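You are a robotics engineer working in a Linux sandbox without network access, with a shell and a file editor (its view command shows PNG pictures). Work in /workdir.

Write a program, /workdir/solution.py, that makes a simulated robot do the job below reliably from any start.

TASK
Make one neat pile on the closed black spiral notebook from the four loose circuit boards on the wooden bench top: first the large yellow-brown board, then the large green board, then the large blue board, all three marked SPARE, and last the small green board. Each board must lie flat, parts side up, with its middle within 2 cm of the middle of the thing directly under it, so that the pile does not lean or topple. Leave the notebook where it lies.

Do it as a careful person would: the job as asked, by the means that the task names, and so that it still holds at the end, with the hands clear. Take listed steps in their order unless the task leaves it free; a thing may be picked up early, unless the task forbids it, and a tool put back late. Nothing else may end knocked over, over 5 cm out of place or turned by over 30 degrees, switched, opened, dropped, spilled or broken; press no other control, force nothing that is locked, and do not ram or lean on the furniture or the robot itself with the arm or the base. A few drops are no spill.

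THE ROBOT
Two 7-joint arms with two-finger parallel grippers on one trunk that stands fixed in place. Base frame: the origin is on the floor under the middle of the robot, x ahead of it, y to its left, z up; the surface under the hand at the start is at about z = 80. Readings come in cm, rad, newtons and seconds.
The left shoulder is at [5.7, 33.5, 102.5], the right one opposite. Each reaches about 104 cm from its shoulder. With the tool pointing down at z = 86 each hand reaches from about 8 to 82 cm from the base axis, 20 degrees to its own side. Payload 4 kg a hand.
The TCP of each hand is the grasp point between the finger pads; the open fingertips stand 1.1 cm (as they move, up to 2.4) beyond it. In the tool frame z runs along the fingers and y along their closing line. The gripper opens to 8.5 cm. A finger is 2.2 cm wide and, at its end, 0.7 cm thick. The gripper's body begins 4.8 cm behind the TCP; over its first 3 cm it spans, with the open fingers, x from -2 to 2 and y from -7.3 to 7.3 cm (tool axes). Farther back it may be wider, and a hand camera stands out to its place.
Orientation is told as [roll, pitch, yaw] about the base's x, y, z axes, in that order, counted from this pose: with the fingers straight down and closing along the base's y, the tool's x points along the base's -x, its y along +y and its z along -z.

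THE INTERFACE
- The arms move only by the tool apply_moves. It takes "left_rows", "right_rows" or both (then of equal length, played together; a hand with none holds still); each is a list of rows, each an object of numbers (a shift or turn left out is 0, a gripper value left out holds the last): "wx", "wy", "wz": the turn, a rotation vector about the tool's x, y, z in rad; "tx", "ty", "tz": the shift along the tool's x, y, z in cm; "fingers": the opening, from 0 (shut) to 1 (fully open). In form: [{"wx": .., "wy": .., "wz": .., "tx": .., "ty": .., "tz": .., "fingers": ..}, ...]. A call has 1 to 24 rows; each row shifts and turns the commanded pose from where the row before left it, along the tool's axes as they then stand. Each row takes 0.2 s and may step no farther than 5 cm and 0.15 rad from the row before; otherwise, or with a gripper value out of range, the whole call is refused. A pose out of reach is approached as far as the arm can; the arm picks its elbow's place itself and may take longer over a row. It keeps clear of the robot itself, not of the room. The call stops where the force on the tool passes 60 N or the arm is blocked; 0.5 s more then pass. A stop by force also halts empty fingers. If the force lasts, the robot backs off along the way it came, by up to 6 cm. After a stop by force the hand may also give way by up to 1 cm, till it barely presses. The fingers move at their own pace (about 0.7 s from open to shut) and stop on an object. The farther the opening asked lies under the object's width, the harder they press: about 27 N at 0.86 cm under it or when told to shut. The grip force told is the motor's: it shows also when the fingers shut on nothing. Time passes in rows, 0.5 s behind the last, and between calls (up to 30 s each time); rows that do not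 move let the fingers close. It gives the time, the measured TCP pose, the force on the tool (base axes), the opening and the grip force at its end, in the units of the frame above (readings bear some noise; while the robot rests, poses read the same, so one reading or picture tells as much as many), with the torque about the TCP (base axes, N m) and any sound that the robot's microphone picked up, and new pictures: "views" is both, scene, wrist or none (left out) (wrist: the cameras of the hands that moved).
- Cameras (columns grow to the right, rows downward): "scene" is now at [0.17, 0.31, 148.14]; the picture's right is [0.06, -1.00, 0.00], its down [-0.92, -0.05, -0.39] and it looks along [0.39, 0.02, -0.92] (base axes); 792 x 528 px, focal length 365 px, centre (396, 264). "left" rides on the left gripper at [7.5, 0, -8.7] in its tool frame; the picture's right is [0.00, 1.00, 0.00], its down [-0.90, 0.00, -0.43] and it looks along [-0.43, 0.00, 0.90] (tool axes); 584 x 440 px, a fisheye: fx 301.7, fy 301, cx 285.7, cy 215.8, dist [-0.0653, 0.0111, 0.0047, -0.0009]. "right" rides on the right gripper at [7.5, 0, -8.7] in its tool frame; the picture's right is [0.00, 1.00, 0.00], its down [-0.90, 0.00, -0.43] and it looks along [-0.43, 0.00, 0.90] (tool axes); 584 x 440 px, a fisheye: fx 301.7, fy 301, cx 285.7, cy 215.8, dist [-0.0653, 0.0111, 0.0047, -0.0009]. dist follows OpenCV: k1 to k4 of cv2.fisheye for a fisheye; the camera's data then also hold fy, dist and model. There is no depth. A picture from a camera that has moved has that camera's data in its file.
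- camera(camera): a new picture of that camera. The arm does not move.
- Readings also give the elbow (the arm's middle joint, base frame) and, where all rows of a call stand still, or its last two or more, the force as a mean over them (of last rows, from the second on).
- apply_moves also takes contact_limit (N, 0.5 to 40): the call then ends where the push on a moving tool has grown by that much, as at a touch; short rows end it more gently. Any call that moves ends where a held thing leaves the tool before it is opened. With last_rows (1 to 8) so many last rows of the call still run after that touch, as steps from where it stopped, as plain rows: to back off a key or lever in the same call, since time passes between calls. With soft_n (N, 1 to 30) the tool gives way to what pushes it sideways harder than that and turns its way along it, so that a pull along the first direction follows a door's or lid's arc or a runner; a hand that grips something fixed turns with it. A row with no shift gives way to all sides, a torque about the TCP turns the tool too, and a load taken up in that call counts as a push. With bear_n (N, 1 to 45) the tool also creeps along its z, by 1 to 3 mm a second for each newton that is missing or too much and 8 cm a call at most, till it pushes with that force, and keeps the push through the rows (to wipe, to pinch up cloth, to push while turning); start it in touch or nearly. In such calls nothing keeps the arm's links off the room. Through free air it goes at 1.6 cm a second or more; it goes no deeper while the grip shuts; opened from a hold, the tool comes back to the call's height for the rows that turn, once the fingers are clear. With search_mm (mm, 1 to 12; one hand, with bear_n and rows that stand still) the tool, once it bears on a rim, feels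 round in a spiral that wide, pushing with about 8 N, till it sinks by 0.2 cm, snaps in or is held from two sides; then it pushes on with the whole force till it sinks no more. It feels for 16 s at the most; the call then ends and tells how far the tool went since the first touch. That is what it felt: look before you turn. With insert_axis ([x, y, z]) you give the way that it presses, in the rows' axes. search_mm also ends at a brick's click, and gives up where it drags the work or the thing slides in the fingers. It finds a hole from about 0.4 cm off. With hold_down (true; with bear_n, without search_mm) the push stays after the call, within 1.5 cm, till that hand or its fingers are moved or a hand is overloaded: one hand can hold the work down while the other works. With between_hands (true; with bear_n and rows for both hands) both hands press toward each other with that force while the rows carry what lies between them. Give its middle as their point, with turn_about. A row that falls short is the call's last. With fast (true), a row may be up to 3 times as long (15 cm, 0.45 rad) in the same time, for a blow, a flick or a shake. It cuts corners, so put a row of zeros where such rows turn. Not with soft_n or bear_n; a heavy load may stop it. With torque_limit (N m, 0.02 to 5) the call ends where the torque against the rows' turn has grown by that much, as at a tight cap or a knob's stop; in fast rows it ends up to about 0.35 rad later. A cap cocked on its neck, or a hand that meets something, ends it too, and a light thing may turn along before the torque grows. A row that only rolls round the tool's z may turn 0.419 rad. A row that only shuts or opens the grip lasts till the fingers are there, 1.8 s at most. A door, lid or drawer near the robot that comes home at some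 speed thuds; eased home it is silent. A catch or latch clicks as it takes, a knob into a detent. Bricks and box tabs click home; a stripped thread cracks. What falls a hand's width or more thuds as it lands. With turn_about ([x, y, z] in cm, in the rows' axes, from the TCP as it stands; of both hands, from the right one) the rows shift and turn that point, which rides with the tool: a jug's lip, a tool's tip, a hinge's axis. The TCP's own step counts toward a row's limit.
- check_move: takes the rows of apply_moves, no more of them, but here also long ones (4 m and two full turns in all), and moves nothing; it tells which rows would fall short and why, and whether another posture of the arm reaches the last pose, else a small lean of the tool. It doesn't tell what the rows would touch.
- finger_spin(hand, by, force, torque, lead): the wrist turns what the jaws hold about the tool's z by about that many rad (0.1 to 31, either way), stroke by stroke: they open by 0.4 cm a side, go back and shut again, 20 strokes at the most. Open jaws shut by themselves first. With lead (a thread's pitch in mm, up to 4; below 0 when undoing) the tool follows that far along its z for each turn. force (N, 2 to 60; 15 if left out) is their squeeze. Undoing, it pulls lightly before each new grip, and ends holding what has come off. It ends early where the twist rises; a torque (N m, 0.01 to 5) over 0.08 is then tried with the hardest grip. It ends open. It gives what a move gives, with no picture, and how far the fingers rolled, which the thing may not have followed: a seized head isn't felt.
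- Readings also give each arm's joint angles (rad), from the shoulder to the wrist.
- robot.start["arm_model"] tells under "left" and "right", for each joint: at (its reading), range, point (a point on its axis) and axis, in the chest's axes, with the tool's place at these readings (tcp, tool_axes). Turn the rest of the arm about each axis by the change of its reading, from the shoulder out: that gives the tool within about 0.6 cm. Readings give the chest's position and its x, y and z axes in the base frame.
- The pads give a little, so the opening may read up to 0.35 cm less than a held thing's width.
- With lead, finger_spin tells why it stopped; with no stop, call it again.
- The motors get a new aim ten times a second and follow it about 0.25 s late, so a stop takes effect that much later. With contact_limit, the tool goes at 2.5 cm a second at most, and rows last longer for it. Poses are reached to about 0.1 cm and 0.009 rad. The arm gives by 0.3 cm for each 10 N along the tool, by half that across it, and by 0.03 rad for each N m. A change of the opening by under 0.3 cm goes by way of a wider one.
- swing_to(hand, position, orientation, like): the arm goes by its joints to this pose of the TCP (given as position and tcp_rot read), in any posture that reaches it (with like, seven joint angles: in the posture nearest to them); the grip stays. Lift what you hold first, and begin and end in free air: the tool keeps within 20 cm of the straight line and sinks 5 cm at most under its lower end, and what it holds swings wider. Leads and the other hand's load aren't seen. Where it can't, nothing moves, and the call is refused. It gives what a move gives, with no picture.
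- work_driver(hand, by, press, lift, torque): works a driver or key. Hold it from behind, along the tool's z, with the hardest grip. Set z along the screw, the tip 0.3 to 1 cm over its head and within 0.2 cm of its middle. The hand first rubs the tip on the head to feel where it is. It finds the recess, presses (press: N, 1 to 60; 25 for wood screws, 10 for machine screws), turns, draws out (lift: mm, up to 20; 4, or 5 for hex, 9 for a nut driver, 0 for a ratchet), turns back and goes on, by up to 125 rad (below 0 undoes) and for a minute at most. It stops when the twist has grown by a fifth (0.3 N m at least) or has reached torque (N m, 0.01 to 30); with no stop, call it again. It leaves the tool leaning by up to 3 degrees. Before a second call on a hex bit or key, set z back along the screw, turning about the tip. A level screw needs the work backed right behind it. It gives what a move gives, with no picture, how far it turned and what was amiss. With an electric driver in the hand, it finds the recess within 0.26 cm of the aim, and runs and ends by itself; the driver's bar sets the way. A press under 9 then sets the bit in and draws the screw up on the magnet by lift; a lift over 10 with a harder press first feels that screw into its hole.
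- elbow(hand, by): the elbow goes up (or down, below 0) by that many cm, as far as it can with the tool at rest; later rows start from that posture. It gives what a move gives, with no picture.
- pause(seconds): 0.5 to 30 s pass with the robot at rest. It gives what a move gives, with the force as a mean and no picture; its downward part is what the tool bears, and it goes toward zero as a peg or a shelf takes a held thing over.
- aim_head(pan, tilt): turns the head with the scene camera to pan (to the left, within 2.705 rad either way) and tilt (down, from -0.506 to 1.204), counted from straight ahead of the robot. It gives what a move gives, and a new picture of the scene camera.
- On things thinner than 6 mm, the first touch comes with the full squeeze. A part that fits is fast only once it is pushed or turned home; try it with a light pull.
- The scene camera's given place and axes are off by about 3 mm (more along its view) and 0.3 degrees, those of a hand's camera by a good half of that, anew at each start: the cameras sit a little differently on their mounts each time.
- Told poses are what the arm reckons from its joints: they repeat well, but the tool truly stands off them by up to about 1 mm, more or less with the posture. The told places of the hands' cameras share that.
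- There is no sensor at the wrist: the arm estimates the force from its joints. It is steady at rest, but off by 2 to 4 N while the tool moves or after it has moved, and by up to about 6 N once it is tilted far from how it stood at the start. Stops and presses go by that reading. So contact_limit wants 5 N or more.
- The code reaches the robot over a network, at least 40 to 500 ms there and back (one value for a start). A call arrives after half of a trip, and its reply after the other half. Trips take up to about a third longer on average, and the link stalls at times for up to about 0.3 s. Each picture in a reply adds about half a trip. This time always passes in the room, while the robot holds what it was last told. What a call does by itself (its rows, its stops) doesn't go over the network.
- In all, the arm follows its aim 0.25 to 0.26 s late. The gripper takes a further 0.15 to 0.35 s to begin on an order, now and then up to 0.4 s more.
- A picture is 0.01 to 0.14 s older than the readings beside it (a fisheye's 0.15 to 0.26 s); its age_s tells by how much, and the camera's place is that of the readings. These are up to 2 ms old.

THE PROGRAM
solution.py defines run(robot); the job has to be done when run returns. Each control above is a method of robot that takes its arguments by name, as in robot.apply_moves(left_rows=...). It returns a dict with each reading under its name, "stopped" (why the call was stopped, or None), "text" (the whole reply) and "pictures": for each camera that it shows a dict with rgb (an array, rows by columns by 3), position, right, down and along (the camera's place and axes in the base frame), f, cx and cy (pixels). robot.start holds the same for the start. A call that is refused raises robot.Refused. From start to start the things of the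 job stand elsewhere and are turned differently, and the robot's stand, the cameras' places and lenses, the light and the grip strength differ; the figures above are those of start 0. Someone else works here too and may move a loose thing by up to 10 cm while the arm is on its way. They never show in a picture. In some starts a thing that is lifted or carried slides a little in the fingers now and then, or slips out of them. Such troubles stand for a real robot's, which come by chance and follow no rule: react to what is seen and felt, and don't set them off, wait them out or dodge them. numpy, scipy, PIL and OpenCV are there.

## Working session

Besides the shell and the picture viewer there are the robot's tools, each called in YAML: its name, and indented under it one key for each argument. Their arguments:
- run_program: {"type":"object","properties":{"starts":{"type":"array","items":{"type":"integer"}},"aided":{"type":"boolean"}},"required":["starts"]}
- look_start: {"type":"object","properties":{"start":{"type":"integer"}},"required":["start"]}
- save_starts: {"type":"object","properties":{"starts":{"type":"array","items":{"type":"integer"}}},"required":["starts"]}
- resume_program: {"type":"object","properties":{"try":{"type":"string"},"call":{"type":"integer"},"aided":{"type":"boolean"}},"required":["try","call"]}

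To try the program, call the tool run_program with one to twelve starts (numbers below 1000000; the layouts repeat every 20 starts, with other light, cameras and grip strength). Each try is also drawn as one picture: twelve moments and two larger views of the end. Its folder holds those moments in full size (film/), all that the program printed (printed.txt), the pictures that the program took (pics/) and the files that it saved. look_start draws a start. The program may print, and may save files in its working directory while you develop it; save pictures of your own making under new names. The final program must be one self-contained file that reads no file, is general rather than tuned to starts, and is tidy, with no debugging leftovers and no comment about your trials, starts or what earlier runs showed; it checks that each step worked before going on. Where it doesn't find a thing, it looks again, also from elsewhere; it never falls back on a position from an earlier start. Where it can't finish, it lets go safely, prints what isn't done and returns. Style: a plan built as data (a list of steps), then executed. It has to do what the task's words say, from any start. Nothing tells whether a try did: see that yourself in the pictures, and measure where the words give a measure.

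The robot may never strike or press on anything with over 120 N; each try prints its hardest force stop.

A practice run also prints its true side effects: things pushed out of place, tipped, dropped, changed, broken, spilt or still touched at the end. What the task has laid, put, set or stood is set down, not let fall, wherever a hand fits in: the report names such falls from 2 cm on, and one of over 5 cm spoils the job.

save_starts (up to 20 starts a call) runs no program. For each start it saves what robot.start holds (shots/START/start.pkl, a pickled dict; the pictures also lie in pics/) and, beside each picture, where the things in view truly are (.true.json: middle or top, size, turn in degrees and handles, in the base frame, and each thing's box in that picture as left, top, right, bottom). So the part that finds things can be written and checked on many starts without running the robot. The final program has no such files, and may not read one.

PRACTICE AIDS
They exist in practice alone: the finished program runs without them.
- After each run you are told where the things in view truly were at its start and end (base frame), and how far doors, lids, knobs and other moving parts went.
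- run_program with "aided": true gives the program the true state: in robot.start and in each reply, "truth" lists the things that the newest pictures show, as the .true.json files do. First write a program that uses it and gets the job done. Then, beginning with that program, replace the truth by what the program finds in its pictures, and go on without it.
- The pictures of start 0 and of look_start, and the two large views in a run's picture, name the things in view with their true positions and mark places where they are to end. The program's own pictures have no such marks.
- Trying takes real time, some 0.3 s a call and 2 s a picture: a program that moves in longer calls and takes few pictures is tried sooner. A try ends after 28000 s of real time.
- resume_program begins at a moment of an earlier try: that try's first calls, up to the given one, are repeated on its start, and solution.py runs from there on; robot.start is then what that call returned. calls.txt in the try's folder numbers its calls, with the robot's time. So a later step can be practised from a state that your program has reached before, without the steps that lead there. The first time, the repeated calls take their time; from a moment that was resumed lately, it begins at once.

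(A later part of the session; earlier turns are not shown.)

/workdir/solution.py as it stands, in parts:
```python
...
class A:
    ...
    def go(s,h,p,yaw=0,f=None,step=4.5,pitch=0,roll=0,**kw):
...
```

View /workdir/pics/b.png

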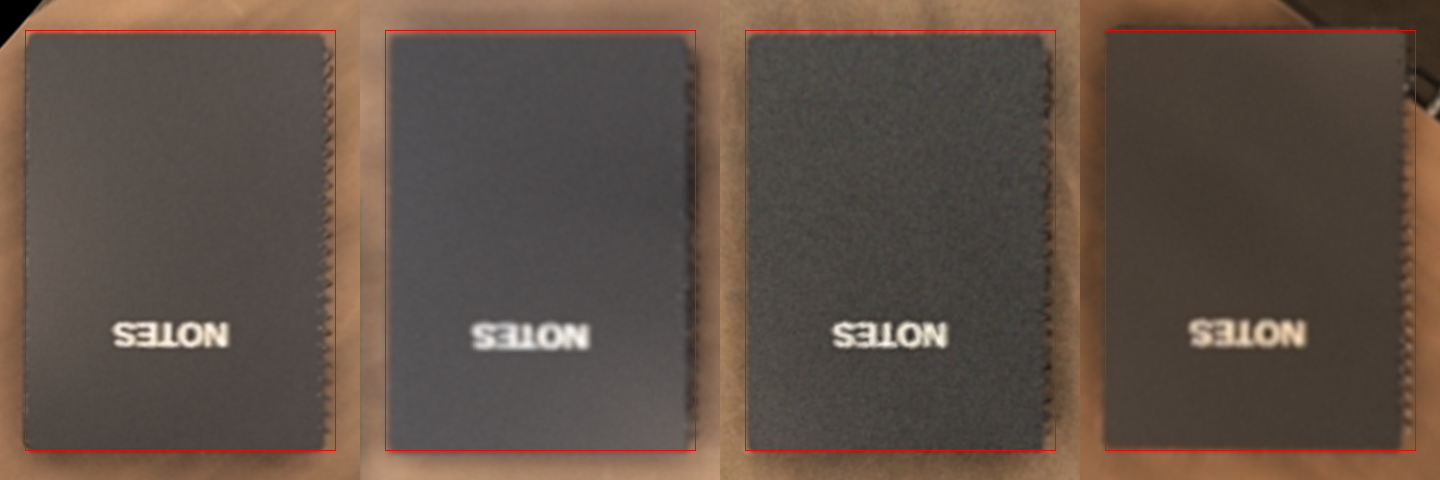

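```bash
mkdir -p /workdir/src; cd /workdir; cat > src/a_model.py <<'E'
"""Pile the four circuit boards on the notebook.

The large boards are wider than the jaws, so every board is carried by a tall part near its
middle. Things are found by colour and outline, and their poses by fitting the edges of a model
to the pictures. Lengths are in cm, angles in rad, poses are 4 x 4 matrices in the base frame.
"""
from dataclasses import dataclass
from functools import cached_property

import cv2
import numpy as np
from scipy.spatial.transform import Rotation

# ---------------------------------------------------------------------------------- the things

BENCH = 80.0
WORK_AREA = (20.0, 76.0, -80.0, 80.0)  # x from, x to, y from, y to
CHIP_SIDE, CHIP_TOP = 1.55, 0.36
CORE_LENGTH, CORE_WIDTH, CORE_TOP = 0.8, 2.0, 1.56
OUTLINE, LIGHT_INSIDE, DARK_INSIDE = 0, 1, -1


@dataclass(frozen=True)
class Thing:
    """A flat thing. Its frame lies in the middle of its underside, with x along its length."""
    name: str
    colour: str
    length: float
    width: float
    face: float = 0.16        # height of the upper face
    capacitors: tuple = ()    # x, y, radius, top
    transformers: tuple = ()  # x, y
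    chips: tuple = ()         # x, y
    handle: tuple = ()        # x, y, width of the part to hold; the jaws close along y

    @cached_property
    def top(self):
        return max([self.face] + [c[3] for c in self.capacitors]
                   + [CORE_TOP for _ in self.transformers])

    @cached_property
    def edges(self):
        """Points on the edges seen from above, their outward normals and their kinds."""
        rows = list(rectangle_edges(0, 0, self.face, self.length, self.width,
                                    self.width / 18, OUTLINE))
        for x, y in self.chips:
            rows += rectangle_edges(x, y, CHIP_TOP, CHIP_SIDE, CHIP_SIDE, 0.5, DARK_INSIDE)
        for x, y in self.transformers:
            rows += rectangle_edges(x, y, CORE_TOP, CORE_LENGTH, CORE_WIDTH, 0.5, DARK_INSIDE)
        for x, y, radius, top in self.capacitors:
            for angle in np.arange(6) * np.pi / 3:
                nx, ny = np.cos(angle), np.sin(angle)
                rows.append((x + 0.8 * radius * nx, y + 0.8 * radius * ny, top,
                             nx, ny, 0, LIGHT_INSIDE))
        rows = np.array(rows)
        return rows[:, :3], rows[:, 3:6], rows[:, 6]

    def corners(self, pose):
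        signs = np.array([(1, 1, 0), (-1, 1, 0), (-1, -1, 0), (1, -1, 0)])
        return apply(pose, signs * (self.length / 2, self.width / 2, 0))

    def summit(self, pose):
        """The height that nothing of the thing rises above."""
        tops = [(x, y, top) for x, y, _, top in self.capacitors]
        tops += [(x, y, CORE_TOP) for x, y in self.transformers]
        heights = apply(pose, np.reshape(tops, (-1, 3)))[:, 2]
        return max([*heights, *(self.corners(pose)[:, 2] + self.face)])


def rectangle_edges(x, y, z, length, width, spacing, kind):
    for sign in (-1, 1):
        for t in spread(length, spacing):
            yield x + t, y + sign * width / 2, z, 0, sign, 0, kind
        for t in spread(width, spacing):
            yield x + sign * length / 2, y + t, z, sign, 0, 0, kind


def spread(span, spacing):
    count = max(1, int(span / spacing))
    return ((np.arange(count) + 0.5) / count - 0.5) * span * 0.95


NOTEBOOK = Thing("notebook", "black", 21.0, 15.1, face=1.25)
YELLOW = Thing(
    "large yellow-brown board", "yellow", 16.0, 11.0,
    capacitors=((5.4, -4.1, 0.45, 1.41), (3.0, -4.1, 0.55, 1.55), (0.6, -4.1, 0.6, 1.71),
                (3.0, 0.7, 0.45, 1.23), (-1.8, 0.7, 0.6, 1.58), (-4.2, -1.7, 0.55, 1.64),
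                (-4.2, -4.1, 0.48, 1.8)),
    transformers=((-4.2, 3.1),), chips=((0.6, 0.7), (-1.8, -1.7)), handle=(-1.8, 0.7, 1.2))
GREEN = Thing(
    "large green board", "green", 16.0, 11.0,
    capacitors=((5.4, 0.7, 0.47, 1.69), (5.4, -1.7, 0.42, 1.3), (3.0, -1.7, 0.58, 1.5),
                (0.6, 0.7, 0.45, 1.72), (-4.2, 0.7, 0.45, 1.48), (-6.6, -1.7, 0.52, 1.13)),
    transformers=((-4.2, -4.1),), chips=((-1.8, 0.7), (-1.8, -1.7), (-4.2, -1.7)),
    handle=(0.6, 0.7, 0.9))
BLUE = Thing(
    "large blue board", "blue", 16.0, 11.0,
    capacitors=((3.0, 3.1, 0.42, 1.75), (3.0, 0.7, 0.55, 1.46), (3.0, -4.1, 0.45, 1.17),
                (-6.6, 3.1, 0.42, 1.41), (-6.6, -1.7, 0.58, 1.53)),
    transformers=((5.4, -1.7), (0.6, 0.7), (-1.8, 3.1), (-1.8, -4.1), (-6.6, -4.1)),
    handle=(0.6, 0.7, 1.9))
SMALL = Thing(
    "small green board", "green", 7.0, 5.0,
    transformers=((0.3, 1.3),), chips=((0.3, -1.1),), handle=(0.3, 1.3, 1.9))

E
cat > src/c_geometry.py <<'E'
# ------------------------------------------------------------------------------------ geometry


def make_pose(position, yaw=0.0, roll=0.0, pitch=0.0):
    pose = np.eye(4)
    pose[:3, :3] = Rotation.from_euler("xyz", (roll, pitch, yaw)).as_matrix()
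    pose[:3, 3] = position
    return pose


def apply(pose, points):
    return np.asarray(points, float) @ pose[:3, :3].T + pose[:3, 3]


def heading(pose):
    return np.arctan2(pose[1, 0], pose[0, 0])


def tilt(pose):
    return np.arccos(np.clip(pose[2, 2], -1, 1))


def wrap(angle):
    return (angle + np.pi) % (2 * np.pi) - np.pi


def apart(a, b):
    """The level distance between two poses."""
    return np.linalg.norm(a[:2, 3] - b[:2, 3])


def raised(pose, by):
    return make_pose((0, 0, by)) @ pose


def overlap(thing, pose, other, other_pose, margin=0.0):
    """Whether two things cover each other, or come within the margin, seen from above."""
    boxes = [(tuple(p[:2, 3]), (t.length + margin, t.width + margin), np.degrees(heading(p)))
             for t, p in ((thing, pose), (other, other_pose))]
    return cv2.rotatedRectangleIntersection(*boxes)[0] != cv2.INTERSECT_NONE


E
cat > src/d_vision.py <<'E'
# -------------------------------------------------------------------------------------- vision

WOOD = np.array([0.60, 0.45, 0.33])  # pictures are balanced so that the bench has this colour
LENS_CIRCLE = 305                    # px of a fisheye picture that are lit
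SEARCH = (1.5, 1.2, 0.8, 0.5, 0.3, 0.25)  # how far edges are sought, round by round
TRACK = SEARCH[2:]


def ramp(values, zero, one):
    return np.clip((values - zero) / (one - zero), 0, 1)


@dataclass
class Sighting:
    pose: np.ndarray
    seen: float     # share of the outline that is in view
    outline: float  # share of the outline in view that lies on an edge
    parts: float    # the same for the edges of the parts

    @property
    def score(self):
        return self.outline + self.parts

    @property
    def sure(self):
        return self.seen > 0.35 and self.outline > 0.45 and self.parts > 0.4


class View:
    """A picture with its camera; for a hand's camera, also that hand's pose and opening."""

    def __init__(self, picture, hand_pose=None, opening=0.0):
        self.camera = picture
        rgb = cv2.GaussianBlur(picture["rgb"].astype(np.float32) / 255, (0, 0), 0.8)
        self.free = np.ones(rgb.shape[:2], np.float32)
        if hand_pose is not None:
            self.mask_hand(hand_pose, opening)
        hue, saturation, value = cv2.split(cv2.cvtColor(rgb, cv2.COLOR_RGB2HSV))
        wood = (hue > 15) & (hue < 33) & (saturation > 0.3) & (value > 0.35) & (self.free > 0)
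        if wood.mean() > 0.03:
            rgb *= (WOOD / np.median(rgb[wood], axis=0)).astype(np.float32)
        self.rgb = rgb
        hue, saturation, value = cv2.split(cv2.cvtColor(rgb, cv2.COLOR_RGB2HSV))
        chroma = saturation * value
        self.colours = {
            "yellow": ramp(hue, 31, 36) * ramp(hue, 75, 60) * ramp(chroma, 0.08, 0.16),
            "green": ramp(hue, 60, 80) * ramp(hue, 190, 170) * ramp(chroma, 0.025, 0.06),
            "blue": ramp(hue, 185, 200) * ramp(hue, 260, 245) * ramp(chroma, 0.05, 0.1),
            "black": ramp(saturation, 0.36, 0.24) * ramp(value, 0.62, 0.48),
        }

    def mask_hand(self, pose, opening):
        rows, columns = np.indices(self.free.shape)
        self.free[np.hypot(columns - self.camera["cx"], rows - self.camera["cy"]) > LENS_CIRCLE] = 0
        gap = opening / 2
        for side in (-1, 1):
            finger = [(x, side * y, z) for x in (-1.3, 1.3)
                      for y, z in ((gap - 0.15, -2.5), (gap + 1.0, -2.5), (gap - 0.15, 2.5),
                                   (gap + 1.8, 2.5))]
            linkage = [(x, side * y, z) for x in (-2.0, 2.0)
                       for y, z in ((0, 1.5), (gap + 3.0, 0.8), (0, 7.5), (gap + 5.0, 7.5))]
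            for solid in (finger, linkage):
                pixels = np.int32(self.project(apply(pose, solid)))
                cv2.fillConvexPoly(self.free, cv2.convexHull(pixels), 0)

    def project(self, points):
        camera = self.camera
        rays = points - np.asarray(camera["position"])
        x, y, z = (rays @ np.asarray(camera[axis]) for axis in ("right", "down", "along"))
        if camera.get("model") == "fisheye":
            radius = np.maximum(np.hypot(x, y), 1e-9)
            angle = np.minimum(np.arctan2(radius, z), 1.5)
            scale = angle * np.polyval([*camera["dist"][::-1], 1], angle ** 2) / radius
        else:
            scale = 1 / np.maximum(z, 1e-3)
        return np.stack([camera["cx"] + camera["f"] * x * scale,
                         camera["cy"] + camera.get("fy", camera["f"]) * y * scale], -1)

    @staticmethod
    def sample(image, pixels):
        return cv2.remap(image, pixels.astype(np.float32), None, cv2.INTER_LINEAR)

    def candidates(self, thing, level, count=2, cell=0.4):
        """Level poses at which a rectangle of the thing's size and colour stands out."""
        xs, ys = np.arange(*WORK_AREA[:2], cell), np.arange(*WORK_AREA[2:], cell)
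        grid = np.stack(np.meshgrid(xs, ys, [level + thing.face], indexing="ij"), -1)[:, :, 0]
        pixels = self.project(grid)
        free = self.sample(self.free, pixels)
        evidence = self.sample(self.colours[thing.colour], pixels) * free + 0.3 * (1 - free)
        size = int(np.hypot(thing.length, thing.width) / 2 / cell) + 5
        dx, dy = (np.indices((2 * size + 1,) * 2) - size) * cell
        yaws = np.arange(-12, 12) * np.pi / 24
        scores = []
        for yaw in yaws:
            beyond = np.maximum(abs(dx * np.cos(yaw) + dy * np.sin(yaw)) - thing.length / 2,
                                abs(dy * np.cos(yaw) - dx * np.sin(yaw)) - thing.width / 2)
            inside, around = beyond < 0, (beyond > 0.2) & (beyond < 1.4)
            kernel = inside / inside.sum() - 1.2 * around / around.sum()
            scores.append(cv2.filter2D(evidence, -1, kernel))
        scores = np.array(scores)
        for _ in range(count):
            turn, i, j = np.unravel_index(scores.argmax(), scores.shape)
            if scores[turn, i, j] < 0.15:
                return
            yield make_pose((xs[i], ys[j], level), yaws[turn])
            scores[:, np.hypot(grid[..., 0] - xs[i], grid[..., 1] - ys[j]) < thing.width / 2] = 0

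    def match_edges(self, thing, pose, reach):
        """Seek each of the model's edge points along its normal in the picture."""
        points, normals, kinds = thing.edges
        pixels = self.project(apply(pose, points))
        tangents = self.project(apply(pose, points + 0.1 * np.cross(normals, (0, 0, 1)))) - pixels
        outward = self.project(apply(pose, points + 0.1 * normals)) - pixels
        across = tangents[:, ::-1] * (1, -1) / np.linalg.norm(tangents, axis=1, keepdims=True)
        across *= np.sign((across * outward).sum(1, keepdims=True))
        scale = np.median(np.linalg.norm(outward, axis=1)) / 0.1
        span = max(2.5, reach * scale)
        flank = int(max(6, span))
        steps = np.arange(-int(2 * span) - flank, int(2 * span) + flank + 1) / 2
        lines = pixels[:, None] + steps[:, None] * across[:, None]
        rgb = self.sample(self.rgb, lines)
        change = np.roll(rgb, 2, 1) - np.roll(rgb, -2, 1)
        flanks = np.r_[np.ones(flank), 0, -np.ones(flank)][None] / flank
        fading = cv2.filter2D(self.sample(self.colours[thing.colour], lines), -1, flanks)
        response = np.where(kinds[:, None] == OUTLINE,
                            np.linalg.norm(change, axis=2) * ramp(fading, 0.1, 0.7),
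                            change.mean(2) * kinds[:, None])
        response, steps = response[:, flank:-flank], steps[flank:-flank]
        best = (response * np.exp(-0.5 * (steps / span) ** 2)).argmax(1).clip(1, len(steps) - 2)
        before, peak, after = (response[np.arange(len(best)), best + k] for k in (-1, 0, 1))
        bend = np.minimum(before - 2 * peak + after, -1e-6)
        shift = steps[best] + np.clip(0.25 * (before - after) / bend, -0.5, 0.5)
        in_view = self.sample(self.free, lines[:, flank:-flank]).min(1) > 0.99
        return pixels + shift[:, None] * across, across, shift, in_view, peak > 0.015, scale

    def fit(self, thing, pose, reaches=SEARCH, level=False):
        """Move the pose till the model's edges lie on the picture's; level keeps height and tilt."""
        points, _, kinds = thing.edges
        stiffness = np.array([0.3, 0.3, 1e3, 1e4, 1e4, 2] if level else [0.3, 0.3, 1, 8, 8, 2])
        for reach in reaches:
            targets, across, _, in_view, found, scale = self.match_edges(thing, pose, reach)
            use = in_view & found & ((kinds == OUTLINE) | (reach < 0.6))
            if use.sum() < 10:
                break

            def misses(change):
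                pixels = self.project(apply(nudged(pose, change), points[use]))
                return ((pixels - targets[use]) * across[use]).sum(1)

            change = np.zeros(6)
            slopes = np.stack([(misses(e) - misses(-e)) / 2e-3 for e in np.eye(6) * 1e-3], 1)
            for share in (1.0, 0.6, 0.4, 0.3, 0.3):
                miss = misses(change)
                weights = 1 / (1 + (miss / max(0.8, share * reach * scale)) ** 2) ** 2
                normal = slopes.T @ (slopes * weights[:, None]) + np.diag(stiffness ** 2)
                change -= np.linalg.solve(normal, slopes.T @ (weights * miss) + stiffness ** 2 * change)
            pose = nudged(pose, change)
        _, _, shift, in_view, found, scale = self.match_edges(thing, pose, 0.35)
        hit = in_view & found & (abs(shift) < max(1.2, (0.12 if thing.handle else 0.3) * scale))
        outline = kinds == OUTLINE
        shares = [hit[group].sum() / max(8, in_view[group].sum()) for group in (outline, ~outline)]
        return Sighting(pose, in_view[outline].mean(), shares[0], shares[bool(thing.handle)])

    def search(self, thing, height=BENCH, level=False):
        """Sightings of the thing anywhere in the picture, either way round."""
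        return [self.fit(thing, pose @ make_pose((0, 0, 0), turn), level=level)
                for pose in self.candidates(thing, height) for turn in (0, np.pi)]


def nudged(pose, change):
    result = pose.copy()
    result[:3, :3] = Rotation.from_rotvec(change[3:]).as_matrix() @ pose[:3, :3]
    result[:3, 3] += change[:3]
    return result


def best_of(sightings):
    return max((s for s in sightings if s.sure), key=lambda s: s.score + s.seen / 2, default=None)


E
cat src/a_model.py src/c_geometry.py src/d_vision.py > vis.py
cat > ev0.py <<'E'
import pickle,json,time,sys
from vis import *
TH=dict(N=NOTEBOOK,S=SMALL,Y=YELLOW,G=GREEN,B=BLUE)
t0=time.time()
for s in range(20):
    d=pickle.load(open(f'shots/{s}/start.pkl','rb'))
    T=json.load(open(f'shots/{s}/pics/000_scene.true.json'))['things']
    b=dict(zip('NSYGB',sorted([t for t in T if 'board' in t['name'] or 'note' in t['name']],key=lambda t:(t['name'],t['centre'][1]))))
    for cam in sys.argv[1:]:
        pic=d['pictures'][cam]
        if cam=='scene': v=View(pic)
        else:
            r=d[cam+'_tcp_rot']; v=View(pic,make_pose(d[cam+'_position'],r[2],r[0],r[1]),d[cam+'_grip_width'])
        out=f'{s:2d} {cam[:1]}'
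        for k,th in TH.items():
            if cam=='left' and k in 'SY' or cam=='right' and k in 'GB': continue
            ss=v.search(th,level=True); g=best_of(ss); t=b[k]
            if g is None: out+=f' | {k} none '+(' %.2f %.2f'%(max(x.outline for x in ss),max(x.parts for x in ss)) if ss else '');continue
            e=np.linalg.norm(g.pose[:2,3]-t['centre'][:2]); ey=wrap(heading(g.pose)-np.radians(t['yaw']-90))
            if k=='N': ey=wrap(2*ey)/2
            out+=f' | {k} {e:.1f} {np.degrees(ey):3.0f} {g.outline:.2f} {g.parts:.2f}'
        print(out)
print(time.time()-t0)
E
python3 ev0.py scene; python3 ev0.py left right
```

```text
 0 s | N 0.8  -0 0.95 0.95 | S 69.3 -90 0.51 0.41 | Y 1.0  -0 0.90 0.97 | G 0.7  -0 0.91 0.90 | B 0.6  -1 0.88 0.91
 1 s | N 0.1   0 0.98 0.98 | S 68.0  90 0.50 0.41 | Y 0.6   0 0.90 1.00 | G 0.6  -0 0.94 0.88 | B 0.5   0 0.91 0.93
 2 s | N 1.1   1 0.93 0.93 | S 69.8 -90 0.51 0.45 | Y 0.9  -0 0.95 0.99 | G 0.9   0 0.98 0.88 | B 1.0   0 0.81 0.91
 3 s | N 0.3   1 0.94 0.94 | S 58.2 -90 0.50 0.55 | Y 0.2   0 0.89 0.99 | G 0.3   0 0.99 0.87 | B 0.5   0 0.80 0.81
 4 s | N 0.4   0 0.85 0.85 | S 60.9  90 0.51 0.59 | Y 0.4   0 0.93 0.99 | G 0.5   0 0.92 0.90 | B 0.6   0 0.95 0.94
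 5 s | N 0.8   0 1.00 1.00 | S 1.2 -179 1.00 0.41 | Y 1.2   1 0.91 0.99 | G 0.8   0 0.94 0.93 | B 1.0   1 0.65 0.70
 6 s | N 0.8  -0 0.76 0.76 | S 0.6 -180 0.91 0.50 | Y 0.6   1 0.88 0.92 | G 0.8   0 1.00 0.91 | B 0.8   0 0.99 0.93
 7 s | N 0.3   0 1.00 1.00 | S 0.0 180 0.94 0.45 | Y 0.0   0 0.85 1.00 | G 0.1   0 0.97 0.93 | B 0.1   0 0.93 0.93
 8 s | N 0.6  -0 0.94 0.94 | S 0.9 180 0.86 0.41 | Y 0.7   0 0.77 0.95 | G 0.5   0 0.91 0.95 | B 0.5  -0 0.93 0.93
 9 s | N 0.1   0 1.00 1.00 | S 63.4 -89 0.51 0.41 | Y 0.1   0 0.84 0.99 | G 0.2  -0 0.95 0.94 | B 0.3  -0 0.90 0.90
10 s | N 0.8  -0 1.00 1.00 | S 0.9 180 0.94 0.45 | Y 0.9  -0 0.93 1.00 | G 0.9  -0 0.94 0.90 | B 1.0  -0 0.94 0.94
11 s | N 0.2  -0 0.86 0.86 | S 76.2 -90 0.49 0.59 | Y 0.1   1 0.94 0.96 | G 0.2   0 0.90 0.88 | B 0.3  -0 0.92 0.95
12 s | N 0.2   0 0.95 0.95 | S 0.2 180 0.98 0.41 | Y 0.1  -0 0.95 1.00 | G 0.3  -0 0.95 0.90 | B 0.4  -0 0.90 0.90
13 s | N 0.7  -0 0.95 0.95 | S 0.6 180 0.99 0.45 | Y 0.5   0 0.85 0.97 | G 0.4  -0 0.95 0.91 | B 0.5  -0 1.00 0.90
14 s | N 0.6   0 0.62 0.62 | S 0.8 -180 0.91 0.41 | Y 0.7   1 0.91 0.97 | G 0.8   0 0.99 0.91 | B 0.9   0 0.94 0.94
15 s | N 0.1   0 0.85 0.85 | S 0.2 180 0.94 0.41 | Y 0.2   0 0.93 0.97 | G 0.1   0 0.92 0.90 | B 0.1   0 0.90 0.91
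16 s | N 0.9   0 0.98 0.98 | S 61.4 -89 0.51 0.50 | Y 0.6   0 0.97 1.00 | G 0.5  -0 0.93 0.89 | B 0.6  -0 1.00 0.93
17 s | N 0.7   0 1.00 1.00 | S 64.4  91 0.50 0.45 | Y 0.3   0 0.86 0.99 | G 0.3   0 0.95 0.93 | B 0.6   0 0.92 0.91
18 s | N 0.2   0 0.97 0.97 | S 0.2 -180 0.94 0.41 | Y 0.3   0 0.83 1.00 | G 0.5  -0 0.93 0.90 | B 0.6  -0 0.91 0.94
19 s | N 0.3   0 1.00 1.00 | S 0.1 180 0.97 0.41 | Y 0.1  -0 0.93 1.00 | G 0.4   0 0.99 0.90 | B 0.9   0 0.95 0.90
7.9056010246276855
 0 l | N 0.3  -0 1.00 1.00 | G 0.2  -0 0.99 0.96 | B 0.2  -0 0.94 0.85
 0 r | N 0.3  -0 1.00 1.00 | S none  0.94 0.32 | Y 0.2  -0 0.90 0.99
 1 l | N 0.3   0 0.96 0.96 | G 0.1  -0 0.88 0.99 | B 0.3   0 0.97 0.83
 1 r | N 0.3  -0 1.00 1.00 | S none  0.98 0.23 | Y 0.1  -0 0.97 1.00
 2 l | N 0.3   0 0.99 0.99 | G 0.1  -0 0.95 0.99 | B 0.4   0 0.85 0.93
 2 r | N 0.3   0 1.00 1.00 | S none  0.94 0.36 | Y 0.3   0 0.85 0.97
 3 l | N 0.9   2 0.84 0.84 | G 0.3  -0 0.60 0.93 | B 0.1  -0 0.93 0.86
 3 r | N 0.4   0 1.00 1.00 | S none  0.93 0.23 | Y 0.2  -0 0.90 0.97
 4 l | N 0.5  -1 0.94 0.94 | G 0.2   0 0.77 0.97 | B 0.2  -0 0.99 0.80
 4 r | N 0.2   0 1.00 1.00 | S none  0.97 0.27 | Y 0.3  -0 0.92 0.99
 5 l | N 0.4  -0 1.00 1.00 | G 0.2  -0 0.98 0.92 | B 0.5  -0 0.95 0.86
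 5 r | N 0.2  -0 1.00 1.00 | S none  0.90 0.36 | Y 0.1   0 0.84 0.92
 6 l | N 0.3  -1 1.00 1.00 | G 0.2  -0 0.98 0.95 | B 0.3  -0 1.00 0.93
 6 r | N 0.4  -0 1.00 1.00 | S none  0.97 0.18 | Y 0.1  -0 0.81 0.97
 7 l | N 0.1   0 0.91 0.91 | G 0.3  -0 1.00 0.96 | B 0.5  -0 1.00 0.83
 7 r | N 0.8   0 1.00 1.00 | S none  1.00 0.27 | Y 0.5   0 0.98 0.91
 8 l | N 0.4  -0 0.99 0.99 | G 0.4  -0 0.97 0.99 | B 0.5  -1 0.96 0.90
 8 r | N 0.4  -0 1.00 1.00 | S none  1.00 0.32 | Y 0.3   0 0.90 0.97
 9 l | N 0.7   0 0.99 0.99 | G 0.3   0 0.98 0.98 | B 0.4   0 0.98 0.86
 9 r | N 0.3   0 1.00 1.00 | S none  1.00 0.27 | Y 0.1   0 0.99 1.00
10 l | N 0.8   0 0.99 0.99 | G 0.4  -0 0.94 0.99 | B 0.4  -0 1.00 0.89
10 r | N 0.6   0 1.00 1.00 | S none  0.92 0.27 | Y 0.0   0 0.98 1.00
11 l | N 0.2  -0 1.00 1.00 | G 0.1  -0 0.97 0.96 | B 0.1  -0 0.95 0.91
11 r | N 0.5   0 0.97 0.97 | S none  0.90 0.36 | Y 0.3   0 0.92 0.99
12 l | N 0.7   0 0.99 0.99 | G 0.3  -0 0.98 0.95 | B 0.2  -0 1.00 0.88
12 r | N 0.2   0 0.92 0.92 | S 66.5 -90 0.57 0.41 | Y 0.1   0 0.88 0.97
13 l | N 0.7  -1 0.97 0.97 | G 0.1  -0 0.81 0.98 | B 0.2   0 1.00 0.91
13 r | N 0.3  -1 0.83 0.83 | S none  1.00 0.27 | Y 0.2  -0 0.92 0.99
14 l | N 0.4  -0 0.91 0.91 | G 0.1  -0 0.76 0.91 | B 0.4   0 0.86 0.80
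14 r | N 0.5  -0 0.99 0.99 | S none  1.00 0.27 | Y 0.3   0 0.89 0.99
15 l | N 0.2   0 0.98 0.98 | G 0.2  -0 0.85 0.99 | B 0.2  -0 0.99 0.85
15 r | N 0.4   0 1.00 1.00 | S none  1.00 0.32 | Y 0.1  -0 0.85 1.00
16 l | N 0.4   0 1.00 1.00 | G 0.1  -0 0.69 0.99 | B 0.1  -0 1.00 0.88
16 r | N 0.7   0 1.00 1.00 | S none  0.95 0.27 | Y 0.4   0 0.82 0.99
17 l | N 0.5  -0 0.95 0.95 | G 0.4  -0 0.93 0.98 | B 0.4  -0 0.91 0.93
17 r | N 0.3   0 0.92 0.92 | S none  0.97 0.36 | Y 0.1   0 1.00 1.00
18 l | N 0.2  -0 0.85 0.85 | G 0.3   0 0.95 0.99 | B 0.4   0 0.99 0.90
18 r | N 0.3  -0 0.99 0.99 | S none  0.81 0.27 | Y 0.2   0 0.83 0.99
19 l | N 0.6  -0 0.96 0.96 | G 0.1  -0 0.86 0.98 | B 0.2  -0 0.97 0.81
19 r | N 0.1   0 1.00 1.00 | S none  0.85 0.27 | Y 0.2   0 0.87 0.99
11.585044622421265
```

```bash
cd /workdir; sed -i 's/transformers=((0.3, 1.3),), chips=((0.3, -1.1),), handle=(0.3, 1.3, 1.9))/transformers=((0.9, 1.3),), chips=((0.9, -1.1),), handle=(0.9, 1.3, 1.9))/' src/a_model.py
python3 - <<'E'
s=open('src/d_vision.py').read()
s=s.replace("inside / inside.sum() - 1.2 * around","inside / inside.sum() - 1.8 * around")
s=s.replace("return self.seen > 0.35 and self.outline > 0.45 and self.parts > 0.4","return self.seen > 0.35 and min(self.outline, self.parts) > 0.45 and self.score > 1.15")
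open('src/d_vision.py','w').write(s)
E
cat src/a_model.py src/c_geometry.py src/d_vision.py > vis.py; python3 ev0.py scene | cut -c1-56 | paste - - ; python3 ev0.py right | cut -c1-56 | paste - -
cat > src/b_plan.py <<'E'
# ------------------------------------------------------------------------------------ the plan


@dataclass(frozen=True)
class Layer:
    """A board of the pile, and its place in the frame of the thing under it."""
    board: Thing
    under: Thing
    offset: tuple
    turns: tuple


# A board rests on the parts of the one below. The offsets put its weight between the parts of
# most even height; the small board bridges three transformers, for which it lies crosswise.
LAYERS = (
    Layer(YELLOW, NOTEBOOK, (0.0, 0.0), (0.0, np.pi)),
    Layer(GREEN, YELLOW, (-0.95, -0.65), (0.0,)),
    Layer(BLUE, GREEN, (-0.2, -0.8), (0.0,)),
    Layer(SMALL, BLUE, (-0.7, -0.5), (-np.pi / 2, np.pi / 2)),
)
PLAN = [("survey",), *(("stack", layer) for layer in LAYERS), ("clear_hands",)]

E
cat > src/e_arm.py <<'E'
# ------------------------------------------------------------------------------------ the arms

FULL_OPENING = 8.5
FINGERTIP = 2.42                   # how far the nearly shut fingers reach beyond the TCP
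TO_TOOL = np.array([-1, 1, -1])    # hand frame (z up, x away from its camera) to tool frame
WRIST_RANGE = (-0.3, 4.2)          # yaw of a hand, counted towards its own side
TOUCH = 6.0                        # N


class Setback(Exception):
    """A part of a step did not work out; the step is tried again."""


class Arm:
    """One arm. The readings are shared between both arms, since every reply tells of both."""

    def __init__(self, robot, name, readings):
        self.robot, self.name, self.readings = robot, name, readings
        self.side = 1 if name == "left" else -1
        self.rest = make_pose((48.0, 36.0 * self.side, BENCH + 28.0))

    @property
    def pose(self):
        roll, pitch, yaw = self.readings[f"{self.name}_tcp_rot"]
        return make_pose(self.readings[f"{self.name}_position"], yaw, roll, pitch)

    @property
    def opening(self):
        return self.readings[f"{self.name}_grip_width"]

    def wrist(self, pose):
        """The yaw of a pose, unwrapped about the middle of the wrist's range."""
        middle = np.mean(WRIST_RANGE)
        return middle + wrap(self.side * heading(pose) - middle)

    def can_turn_to(self, pose):
        return WRIST_RANGE[0] <= self.wrist(pose) <= WRIST_RANGE[1]

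    def play(self, rows, **options):
        for first in range(0, len(rows), 24):
            reply = self.robot.apply_moves(**{f"{self.name}_rows": rows[first:first + 24]}, **options)
            self.readings.update(reply)
            if reply["stopped"]:
                return reply["stopped"]
        return None

    def rows_through(self, poses, step, opening=None):
        def coordinates(pose):
            roll, pitch, _ = Rotation.from_matrix(pose[:3, :3]).as_euler("xyz")
            return np.array([*pose[:3, 3], self.side * self.wrist(pose), roll, pitch])

        rows, here = [], self.pose
        fingers = {} if opening is None else {"fingers": opening / FULL_OPENING}
        for goal in poses:
            start, end = coordinates(here), coordinates(goal)
            count = max(1, np.linalg.norm((end - start)[:3]) / step,
                        np.abs((end - start)[3:]).sum() / 0.14)
            for point in np.linspace(start, end, int(np.ceil(count)) + 1)[1:]:
                there = make_pose(point[:3], *point[3:])
                move = np.linalg.inv(here) @ there
                turn = Rotation.from_matrix(move[:3, :3]).as_rotvec()
                values = [*(move[:3, 3] * TO_TOOL), *(turn * TO_TOOL)]
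                rows.append(dict(zip(("tx", "ty", "tz", "wx", "wy", "wz"), map(float, values)),
                                 **fingers))
                here = there
        return rows

    def move(self, *poses, step=4.0, opening=None):
        """Go through the poses in straight lines, and come to rest at the last."""
        stopped = self.play(self.rows_through(poses, step, opening) + [{"tz": 0.0}])
        if stopped:
            raise Setback(f"the {self.name} hand was stopped: {stopped}")
        miss = np.linalg.norm((self.pose - poses[-1])[:3, 3])
        if miss > 1.0 or abs(wrap(heading(self.pose) - heading(poses[-1]))) > 0.05:
            raise Setback(f"the {self.name} hand fell short of its aim")

    def feel_to(self, pose, step=0.12):
        """Creep towards the pose; tell whether something was touched on the way."""
        return bool(self.play(self.rows_through([pose], step), contact_limit=TOUCH))

    def travel(self, pose, safe_height, opening=None):
        """Take the empty hand to the pose without passing under the safe height."""
        start = self.pose
        rise = [raised(start, safe_height - start[2, 3])] if start[2, 3] < safe_height - 0.3 else []
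        if rise:
            self.move(*rise)
        above = [raised(pose, safe_height - pose[2, 3])] if pose[2, 3] < safe_height else []
        self.move(*above, pose, opening=opening)

    def set_opening(self, opening):
        self.play([{"fingers": opening / FULL_OPENING}])

    def view(self):
        picture = self.robot.camera(camera=self.name)["pictures"][self.name]
        return View(picture, self.pose, self.opening)


E
cat > src/f_job.py <<'E'
# ------------------------------------------------------------------------------------- the job

CARRY_HEIGHT = BENCH + 2.8  # underside of a carried board, clear of what lies on the bench
CLEARANCE = 1.2             # the same, over the pile
JAW_PLAY = 1.6              # how much wider than the handle the jaws open
AIM_TOLERANCE = 0.6         # a board this far from its place is set down anew
RULE_TOLERANCE = 1.7        # middle to middle; the task allows 2 cm
FLAT = np.radians(7)
SETBACKS_ALLOWED = 14


class Job:
    def __init__(self, robot):
        self.robot = robot
        readings = dict(robot.start)
        self.arms = [Arm(robot, name, readings) for name in ("left", "right")]
        self.where = {}     # thing -> the pose it was last seen in
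        self.pile = []      # the layers that are done
        self.holder = None  # the arm that has a board in its jaws, and that board

    # ---- looking

    def scene_view(self):
        return View(self.robot.camera(camera="scene")["pictures"]["scene"])

    def wide_views(self):
        """Ever more pictures of the bench: from the hands at rest, the head, and other places."""
        self.clear_hands()
        for arm in self.arms:
            yield arm.view()
        yield self.scene_view()
        for arm in self.arms:
            for x, y in ((48, 5), (45, 55), (58, 30), (36, 30)):
                self.take_turn(arm)
                arm.travel(make_pose((x, y * arm.side, BENCH + 26)), self.safe_height())
                yield arm.view()

    def find(self, things):
        """Find the things roughly, wherever they lie."""
        sightings = {thing: [] for thing in things}
        for count, view in enumerate(self.wide_views(), 1):
            for thing in things:
                for height in self.heights_for(thing):
                    sightings[thing] += view.search(thing, height, level=count <= 3)
            if count >= 3 and all(best_of(found) for found in sightings.values()):
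                break
        for thing, found in sightings.items():
            if not best_of(found):
                raise Setback(f"the {thing.name} is not to be seen")
            self.where[thing] = best_of(found).pose

    def heights_for(self, thing):
        """The heights at which a thing may lie: on the bench, or on the pile."""
        if thing is NOTEBOOK or NOTEBOOK not in self.where:
            return [BENCH]
        below = [NOTEBOOK, *(layer.board for layer in self.pile if layer.board is not thing)][-1]
        return [BENCH, below.summit(self.where[below])]

    def spot(self, view, thing):
        """The thing in one picture: where it was expected, or else anywhere."""
        level = thing is NOTEBOOK
        sighting = view.fit(thing, self.where[thing], level=level)
        if sighting.sure and sighting.score > 1.5:
            return sighting
        found = [s for height in self.heights_for(thing) for s in view.search(thing, height, level)]
        return best_of([sighting, *found])

    def inspect(self, arm, thing, yaw):
        """Measure the thing's pose from above, following it if it has moved."""
        self.take_turn(arm)
        searched = False
        for attempt in range(6):
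            expected = self.where[thing]
            aside = (0, 0, 3, -3, 0, 3)[attempt]
            above = make_pose(expected[:3, 3], yaw) @ make_pose((4.2, aside, max(9.0, 0.85 * thing.length)))
            arm.travel(above, self.safe_height())
            view = arm.view()
            sighting = self.spot(view, thing)
            if sighting:
                self.where[thing] = sighting.pose
                if apart(sighting.pose, expected) < 3 or sighting.seen > 0.9:
                    return view
            elif not searched:
                self.find([thing])
                self.take_turn(arm)
                searched = True
        raise Setback(f"no clear view of the {thing.name}")

    def in_hand(self, arm, board, expected):
        """The pose of the held board in the hand's frame."""
        if abs(arm.opening - board.handle[2]) > 0.5:
            raise Setback(f"the {board.name} is not in the jaws")
        view = arm.view()
        sighting = best_of([view.fit(board, arm.pose @ expected, reaches) for reaches in (TRACK, SEARCH)])
        if not sighting:
            raise Setback(f"the {board.name} is not seen in the hand")
        return np.linalg.inv(arm.pose) @ sighting.pose

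    # ---- reckoning

    def safe_height(self):
        """A height of the TCP at which the fingers pass over everything."""
        return max([BENCH + 7, *(t.summit(p) + 2.5 for t, p in self.where.items())]) + FINGERTIP

    def place_for(self, layer):
        """The level pose for the layer's board on the thing under it, turned the least."""
        under = self.where[layer.under]
        middle = apply(under, (*layer.offset, layer.under.top))
        yaw = min((heading(under) + turn for turn in layer.turns),
                  key=lambda a: abs(wrap(a - heading(self.where[layer.board]))))
        return make_pose(middle, yaw)

    def fault(self, layer, strict=False):
        """What is wrong with the way the layer's board lies, if anything."""
        pose, place = self.where[layer.board], self.place_for(layer)
        if apart(pose, self.where[layer.under]) > RULE_TOLERANCE + 0.1:
            return "is not over the middle"
        if tilt(pose) > FLAT or abs(pose[2, 3] - place[2, 3]) > 0.8:
            return "does not lie flat on the pile"
        if strict and (apart(pose, place) > AIM_TOLERANCE
                       or abs(wrap(heading(pose) - heading(place))) > 0.1):
            return "is askew"
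        return None

    def arm_for(self, board):
        return self.arms[int(self.where[board][1, 3] < self.where[NOTEBOOK][1, 3])]

    def grip_for(self, arm, board, place):
        """The hand's pose in the board's frame: the way round that suits the wrist best."""
        x, y, _ = board.handle
        grips = [make_pose((x, y, board.face + FINGERTIP), turn) for turn in (0, np.pi)]

        def effort(grip):
            ends = [self.where[board] @ grip, place @ grip]
            return (100 * sum(not arm.can_turn_to(end) for end in ends)
                    + abs(arm.wrist(ends[0]) - arm.wrist(ends[1])) + 0.2 * arm.wrist(ends[0]))

        return min(grips, key=effort)

    # ---- handling

    def take_turn(self, arm):
        """Get the other hand out of this one's way."""
        for other in self.arms:
            if other is not arm:
                self.rest(other)

    def rest(self, arm):
        if np.abs(arm.pose - arm.rest).max() > 0.3:
            arm.travel(arm.rest, self.safe_height())

    def pick(self, arm, board, place):
        """Take the board by its handle; return its pose in the hand's frame."""
        for _ in range(4):
            grip = self.grip_for(arm, board, place)
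            planned = self.where[board]
            arm.travel(planned @ grip @ make_pose((0, 0, 2.6)), self.safe_height(),
                       opening=board.handle[2] + JAW_PLAY)
            sighting = self.spot(arm.view(), board)
            if not sighting:
                raise Setback(f"the {board.name} is no longer under the hand")
            self.where[board] = sighting.pose
            if np.linalg.norm((sighting.pose - planned)[:3, 3]) < 0.7 and abs(
                    wrap(heading(sighting.pose) - heading(planned))) < 0.1:
                break
        else:
            raise Setback(f"the {board.name} does not lie still")
        seat = self.where[board] @ grip
        arm.move(seat @ make_pose((0, 0, 2.2)))
        if not arm.feel_to(seat @ make_pose((0, 0, 0.8)), step=0.4):
            arm.feel_to(seat @ make_pose((0, 0, -0.6)))
        if (np.linalg.inv(seat) @ arm.pose)[2, 3] > 0.7:
            raise Setback(f"the fingers met something above the {board.name}")
        arm.move(arm.pose @ make_pose((0, 0, 0.2)))
        sighting = arm.view().fit(board, self.where[board], TRACK)
        if not sighting.sure or apart(sighting.pose, self.where[board]) > 0.6:
            raise Setback(f"the {board.name} is not between the fingers")
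        self.holder = arm, board
        arm.set_opening(0.0)
        held = np.linalg.inv(arm.pose) @ sighting.pose
        lift = max(CARRY_HEIGHT - board.corners(sighting.pose)[:, 2].min(), CLEARANCE)
        arm.move(raised(arm.pose, lift), step=1.0)
        return self.in_hand(arm, board, held)

    def carry(self, arm, board, held, place):
        """Bring the held board over its place: low over the bench, and higher over the pile."""
        start = arm.pose @ held
        pile = [NOTEBOOK, *(layer.board for layer in self.pile)]
        across = place[1, 3] - start[1, 3]
        bend = start[1, 3] + np.sign(across) * min(abs(place[0, 3] - start[0, 3]), abs(across))
        way = [start[:2, 3], (place[0, 3], bend), place[:2, 3]]
        low = []
        for point in np.vstack([np.linspace(a, b, 30) for a, b in zip(way, way[1:])]):
            pose = make_pose((*point, start[2, 3]), heading(start))
            if any(overlap(board, pose, t, self.where[t], 1.5) for t in pile[1:] or pile):
                break
            low.append(pose)
        to_hand = np.linalg.inv(held)
        if len(low) > 1:
            arm.move(*(pose @ to_hand for pose in low[29:30] + low[-1:]), step=3.0)
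            held = self.in_hand(arm, board, held)
            to_hand = np.linalg.inv(held)
        here = arm.pose @ held
        height = max(here[2, 3], CARRY_HEIGHT, *(t.summit(self.where[t]) + CLEARANCE for t in pile))
        over = (*place[:2, 3], height)
        arm.move(make_pose((*here[:2, 3], height), heading(here)) @ to_hand,
                 make_pose(over, heading(here)) @ to_hand,
                 make_pose(over, heading(place)) @ to_hand, step=3.0)
        return held

    def set_down(self, arm, board, held, place):
        """Lower the held board till it bears on its place, and let go."""
        for _ in range(4):
            held = self.in_hand(arm, board, held)
            seat = place @ np.linalg.inv(held)
            arm.move(raised(seat, 0.7), step=0.6)
            if not arm.feel_to(raised(seat, -1.2)):
                raise Setback(f"nothing bears the {board.name}")
            held = self.in_hand(arm, board, held)
            self.where[board] = arm.pose @ held
            if apart(self.where[board], place) < 0.35:
                break
            arm.move(raised(arm.pose, CLEARANCE), step=0.6)
        else:
            raise Setback(f"the {board.name} keeps sliding in the jaws")
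        self.let_go()

    def let_go(self):
        arm, board = self.holder
        arm.set_opening(board.handle[2] + JAW_PLAY)
        self.holder = None
        arm.move(arm.pose @ make_pose((0, 0, 2.6)), step=1.0)

    def recover(self):
        """After a setback: set down what is still held, and open the jaws."""
        if not self.holder:
            return
        arm, board = self.holder
        if arm.opening > 0.4:
            arm.feel_to(raised(arm.pose, BENCH + FINGERTIP - arm.pose[2, 3]), step=0.2)
        below = arm.pose @ make_pose((-board.handle[0], -board.handle[1], 0))
        self.where[board] = make_pose((*below[:2, 3], BENCH), heading(below))
        self.let_go()

    # ---- the steps of the plan

    def survey(self):
        self.find([NOTEBOOK, *(layer.board for layer in LAYERS)])

    def stack(self, layer):
        board, under = layer.board, layer.under
        for attempt in range(4):
            arm = self.arm_for(board)
            place = self.place_for(layer)
            grip = self.grip_for(arm, board, place)
            if not overlap(board, self.where[board], under, self.where[under]):
                self.inspect(arm, under, heading(place @ grip))
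            self.inspect(arm, board, heading(self.where[board] @ grip))
            if not self.fault(layer, strict=attempt < 3):
                self.pile.append(layer)
                return
            place = self.place_for(layer)
            held = self.pick(arm, board, place)
            held = self.carry(arm, board, held, place)
            self.set_down(arm, board, held, place)
            self.inspect(arm, board, heading(arm.pose))
            if not self.fault(layer, strict=attempt < 2):
                self.pile.append(layer)
                return
        raise Setback(f"the {board.name} {self.fault(layer)}")

    def clear_hands(self):
        for arm in self.arms:
            self.rest(arm)


def run(robot):
    job = Job(robot)
    setbacks = 0
    for action, *arguments in PLAN:
        while True:
            try:
                job.recover()
                getattr(job, action)(*arguments)
                break
            except (Setback, robot.Refused) as setback:
                print(f"Setback: {setback}")
                setbacks += 1
                if setbacks > SETBACKS_ALLOWED:
                    print("Not done")
                    return
    print("The pile is done.")
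E
cat > src/z_debug.py <<'E'


# ======================= DEV ONLY
import pickle as _pk, sys as _sys
_LOG=[]; _STATE={}
def _truth_of(thing,pose):
    T=_STATE.get('truth')
    if not T: return None
    T=T['things'] if isinstance(T,dict) else T
    nm={'notebook':'notebook','small green board':'scrap'}.get(thing.name,'spare c')
    c=apply(pose,(0,0,thing.top/2)); T=[t for t in T if nm in t['name']]
    if not T: return None
    t=min(T,key=lambda t:np.linalg.norm(np.array(t['centre'])-c))
    e=c-t['centre']
    return 'err %5.2f %5.2f %5.2f yaw %4.1f tilt %.1f/%d'%(*e,np.degrees(wrap(heading(pose)-np.radians(t['yaw']-90))),np.degrees(tilt(pose)),t['tilt'])
_init=View.__init__
def _vinit(self,picture,hand_pose=None,opening=0.0):
    _init(self,picture,hand_pose,opening)
    p=dict(picture); p['rgb']=cv2.imencode('.png',picture['rgb'])[1]
    _LOG.append(dict(pic=p,hand=hand_pose,opening=opening,truth=_STATE.get('truth'),fits=[],call=_STATE.get('n'))); self.log=_LOG[-1]; self.idx=len(_LOG)-1
View.__init__=_vinit
_fit=View.fit
def _vfit(self,thing,pose,reaches=SEARCH,level=False):
    s=_fit(self,thing,pose,reaches,level)
    chain=[];f=_sys._getframe(1)
    while f and len(chain)<5: chain.append(f.f_code.co_name); f=f.f_back
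    chain=[c for c in chain if not c.startswith('<')]
    self.log['fits'].append((thing.name,pose,reaches,level,s.pose,chain))
    if 'search' not in chain or (s.sure and 'find' not in chain):
        print('  v%d c%d t%.0f %-14s %-6s seen %.2f o %.2f p %.2f @%5.1f %5.1f %5.2f %4.0f t%.1f %s'%(self.idx,_STATE.get('n',0),_STATE.get('t',0),'/'.join(chain[:2]),thing.name.replace('large ','')[:5],s.seen,s.outline,s.parts,*s.pose[:3,3],np.degrees(heading(s.pose)),np.degrees(tilt(s.pose)),_truth_of(thing,s.pose) or ''))
    return s
View.fit=_vfit
class _Proxy:
    def __init__(s,r): s._r=r; s.start=r.start; s.Refused=r.Refused
    def __getattr__(s,k):
        f=getattr(s._r,k)
        def g(**kw):
            r=f(**kw); _STATE['n']=_STATE.get('n',0)+1
            if 'time_s' in r: _STATE['t']=r['time_s']
            if r.get('pictures'): _STATE['truth']=r.get('truth')
            if r.get('stopped') and 'as much as was asked' not in r['stopped']: print('  STOP',_STATE['n'],r['stopped'][:200])
            for key in r:
                if 'sound' in key or 'heard' in key: print('  SOUND',_STATE['n'],r[key])
            return r
        return g
_run=run
def run(robot):
    try: _run(_Proxy(robot))
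    finally:
        _pk.dump(_LOG,open('log.pkl','wb'))
        robot.aim_head(pan=0.0,tilt=1.0)
E
cat > build.sh <<'E'
#!/bin/bash
cd /workdir
cat src/a_model.py src/b_plan.py src/c_geometry.py src/d_vision.py src/e_arm.py src/f_job.py > final.py
if [ "$1" = final ]; then cp final.py solution.py; else cat final.py src/z_debug.py > solution.py; fi
python3 -c "import ast;ast.parse(open('solution.py').read())"
E
chmod +x build.sh; ./build.sh
```

```text
 0 s | N 0.8  -0 0.95 0.95 | S 1.0  -0 0.95 0.77 | Y 1.0	 1 s | N 0.1   0 0.98 0.98 | S 0.6   0 0.88 0.73 | Y 0.6
 2 s | N 1.1   1 0.93 0.93 | S 0.9  -0 0.99 0.77 | Y 0.9	 3 s | N 0.3   1 0.94 0.94 | S 0.2   0 1.00 0.73 | Y 0.2
 4 s | N 0.4   0 0.85 0.85 | S 0.6   0 1.00 0.73 | Y 0.4	 5 s | N 0.8   0 1.00 1.00 | S 1.2   1 1.00 0.77 | Y 1.2
 6 s | N 0.8  -0 0.76 0.76 | S 0.6   0 0.91 0.77 | Y 0.6	 7 s | N 0.3   0 1.00 1.00 | S 0.0  -0 0.94 0.68 | Y 0.0
 8 s | N 0.6  -0 0.94 0.94 | S 0.9  -0 0.86 0.91 | Y 0.7	 9 s | N 0.1   0 1.00 1.00 | S 0.2   0 0.95 0.77 | Y 0.1
10 s | N 0.8  -0 1.00 1.00 | S 0.9  -0 0.93 0.77 | Y 0.9	11 s | N 0.2  -0 0.86 0.86 | S 0.4   1 0.93 0.91 | Y 0.1
12 s | N 0.2   0 0.95 0.95 | S 0.2  -0 0.98 0.77 | Y 0.1	13 s | N 0.7  -0 0.95 0.95 | S 0.6  -0 0.99 0.82 | Y 0.5
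14 s | N 0.6   0 0.62 0.62 | S 0.8   0 0.91 0.68 | Y 0.7	15 s | N 0.1   0 0.85 0.85 | S 0.2  -0 0.94 0.68 | Y 0.2
16 s | N 0.9   0 0.98 0.98 | S 0.6  -0 0.98 0.77 | Y 0.6	17 s | N 0.7   0 1.00 1.00 | S 0.1   0 0.98 0.77 | Y 0.3
18 s | N 0.2   0 0.97 0.97 | S 0.2   0 0.94 0.82 | Y 0.3	19 s | N 0.3   0 1.00 1.00 | S 0.1  -0 0.95 0.77 | Y 0.1
7.931671380996704	
 0 r | N 0.3  -0 1.00 1.00 | S 0.4  -0 0.94 0.64 | Y 0.2	 1 r | N 0.3  -0 1.00 1.00 | S 0.1  -0 0.98 0.64 | Y 0.1
 2 r | N 0.3   0 1.00 1.00 | S 0.4  -0 0.94 0.82 | Y 0.3	 3 r | N 0.4   0 1.00 1.00 | S 0.3  -0 0.93 0.59 | Y 0.2
 4 r | N 0.2   0 1.00 1.00 | S 0.4  -0 0.95 0.82 | Y 0.3	 5 r | N 0.2  -0 1.00 1.00 | S 0.3  -0 0.90 0.82 | Y 0.1
 6 r | N 0.4  -0 1.00 1.00 | S 0.2  -1 0.95 0.86 | Y 0.1	 7 r | N 0.8   0 1.00 1.00 | S 0.6  -0 1.00 0.73 | Y 0.5
 8 r | N 0.4  -0 1.00 1.00 | S 0.5  -0 1.00 0.82 | Y 0.3	 9 r | N 0.3   0 1.00 1.00 | S 0.1  -0 1.00 0.68 | Y 0.1
10 r | N 0.6   0 1.00 1.00 | S 0.0  -0 0.92 0.91 | Y 0.0	11 r | N 0.5   0 0.97 0.97 | S 0.2  -0 0.88 0.73 | Y 0.3
12 r | N 0.2   0 0.92 0.92 | S 0.1  -0 0.97 0.86 | Y 0.1	13 r | N 0.3  -1 0.83 0.83 | S 0.3   0 1.00 0.68 | Y 0.2
14 r | N 0.5  -0 0.99 0.99 | S 0.3  -0 1.00 0.77 | Y 0.3	15 r | N 0.4   0 1.00 1.00 | S 0.2  -0 1.00 0.68 | Y 0.1
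16 r | N 0.7   0 1.00 1.00 | S 0.5  -0 0.96 0.68 | Y 0.4	17 r | N 0.3   0 0.92 0.92 | S 0.3  -0 0.97 0.68 | Y 0.1
18 r | N 0.3  -0 0.99 0.99 | S 0.5  -0 0.81 0.82 | Y 0.2	19 r | N 0.1   0 1.00 1.00 | S 0.2  -0 0.85 0.86 | Y 0.2
5.2985429763793945	
```

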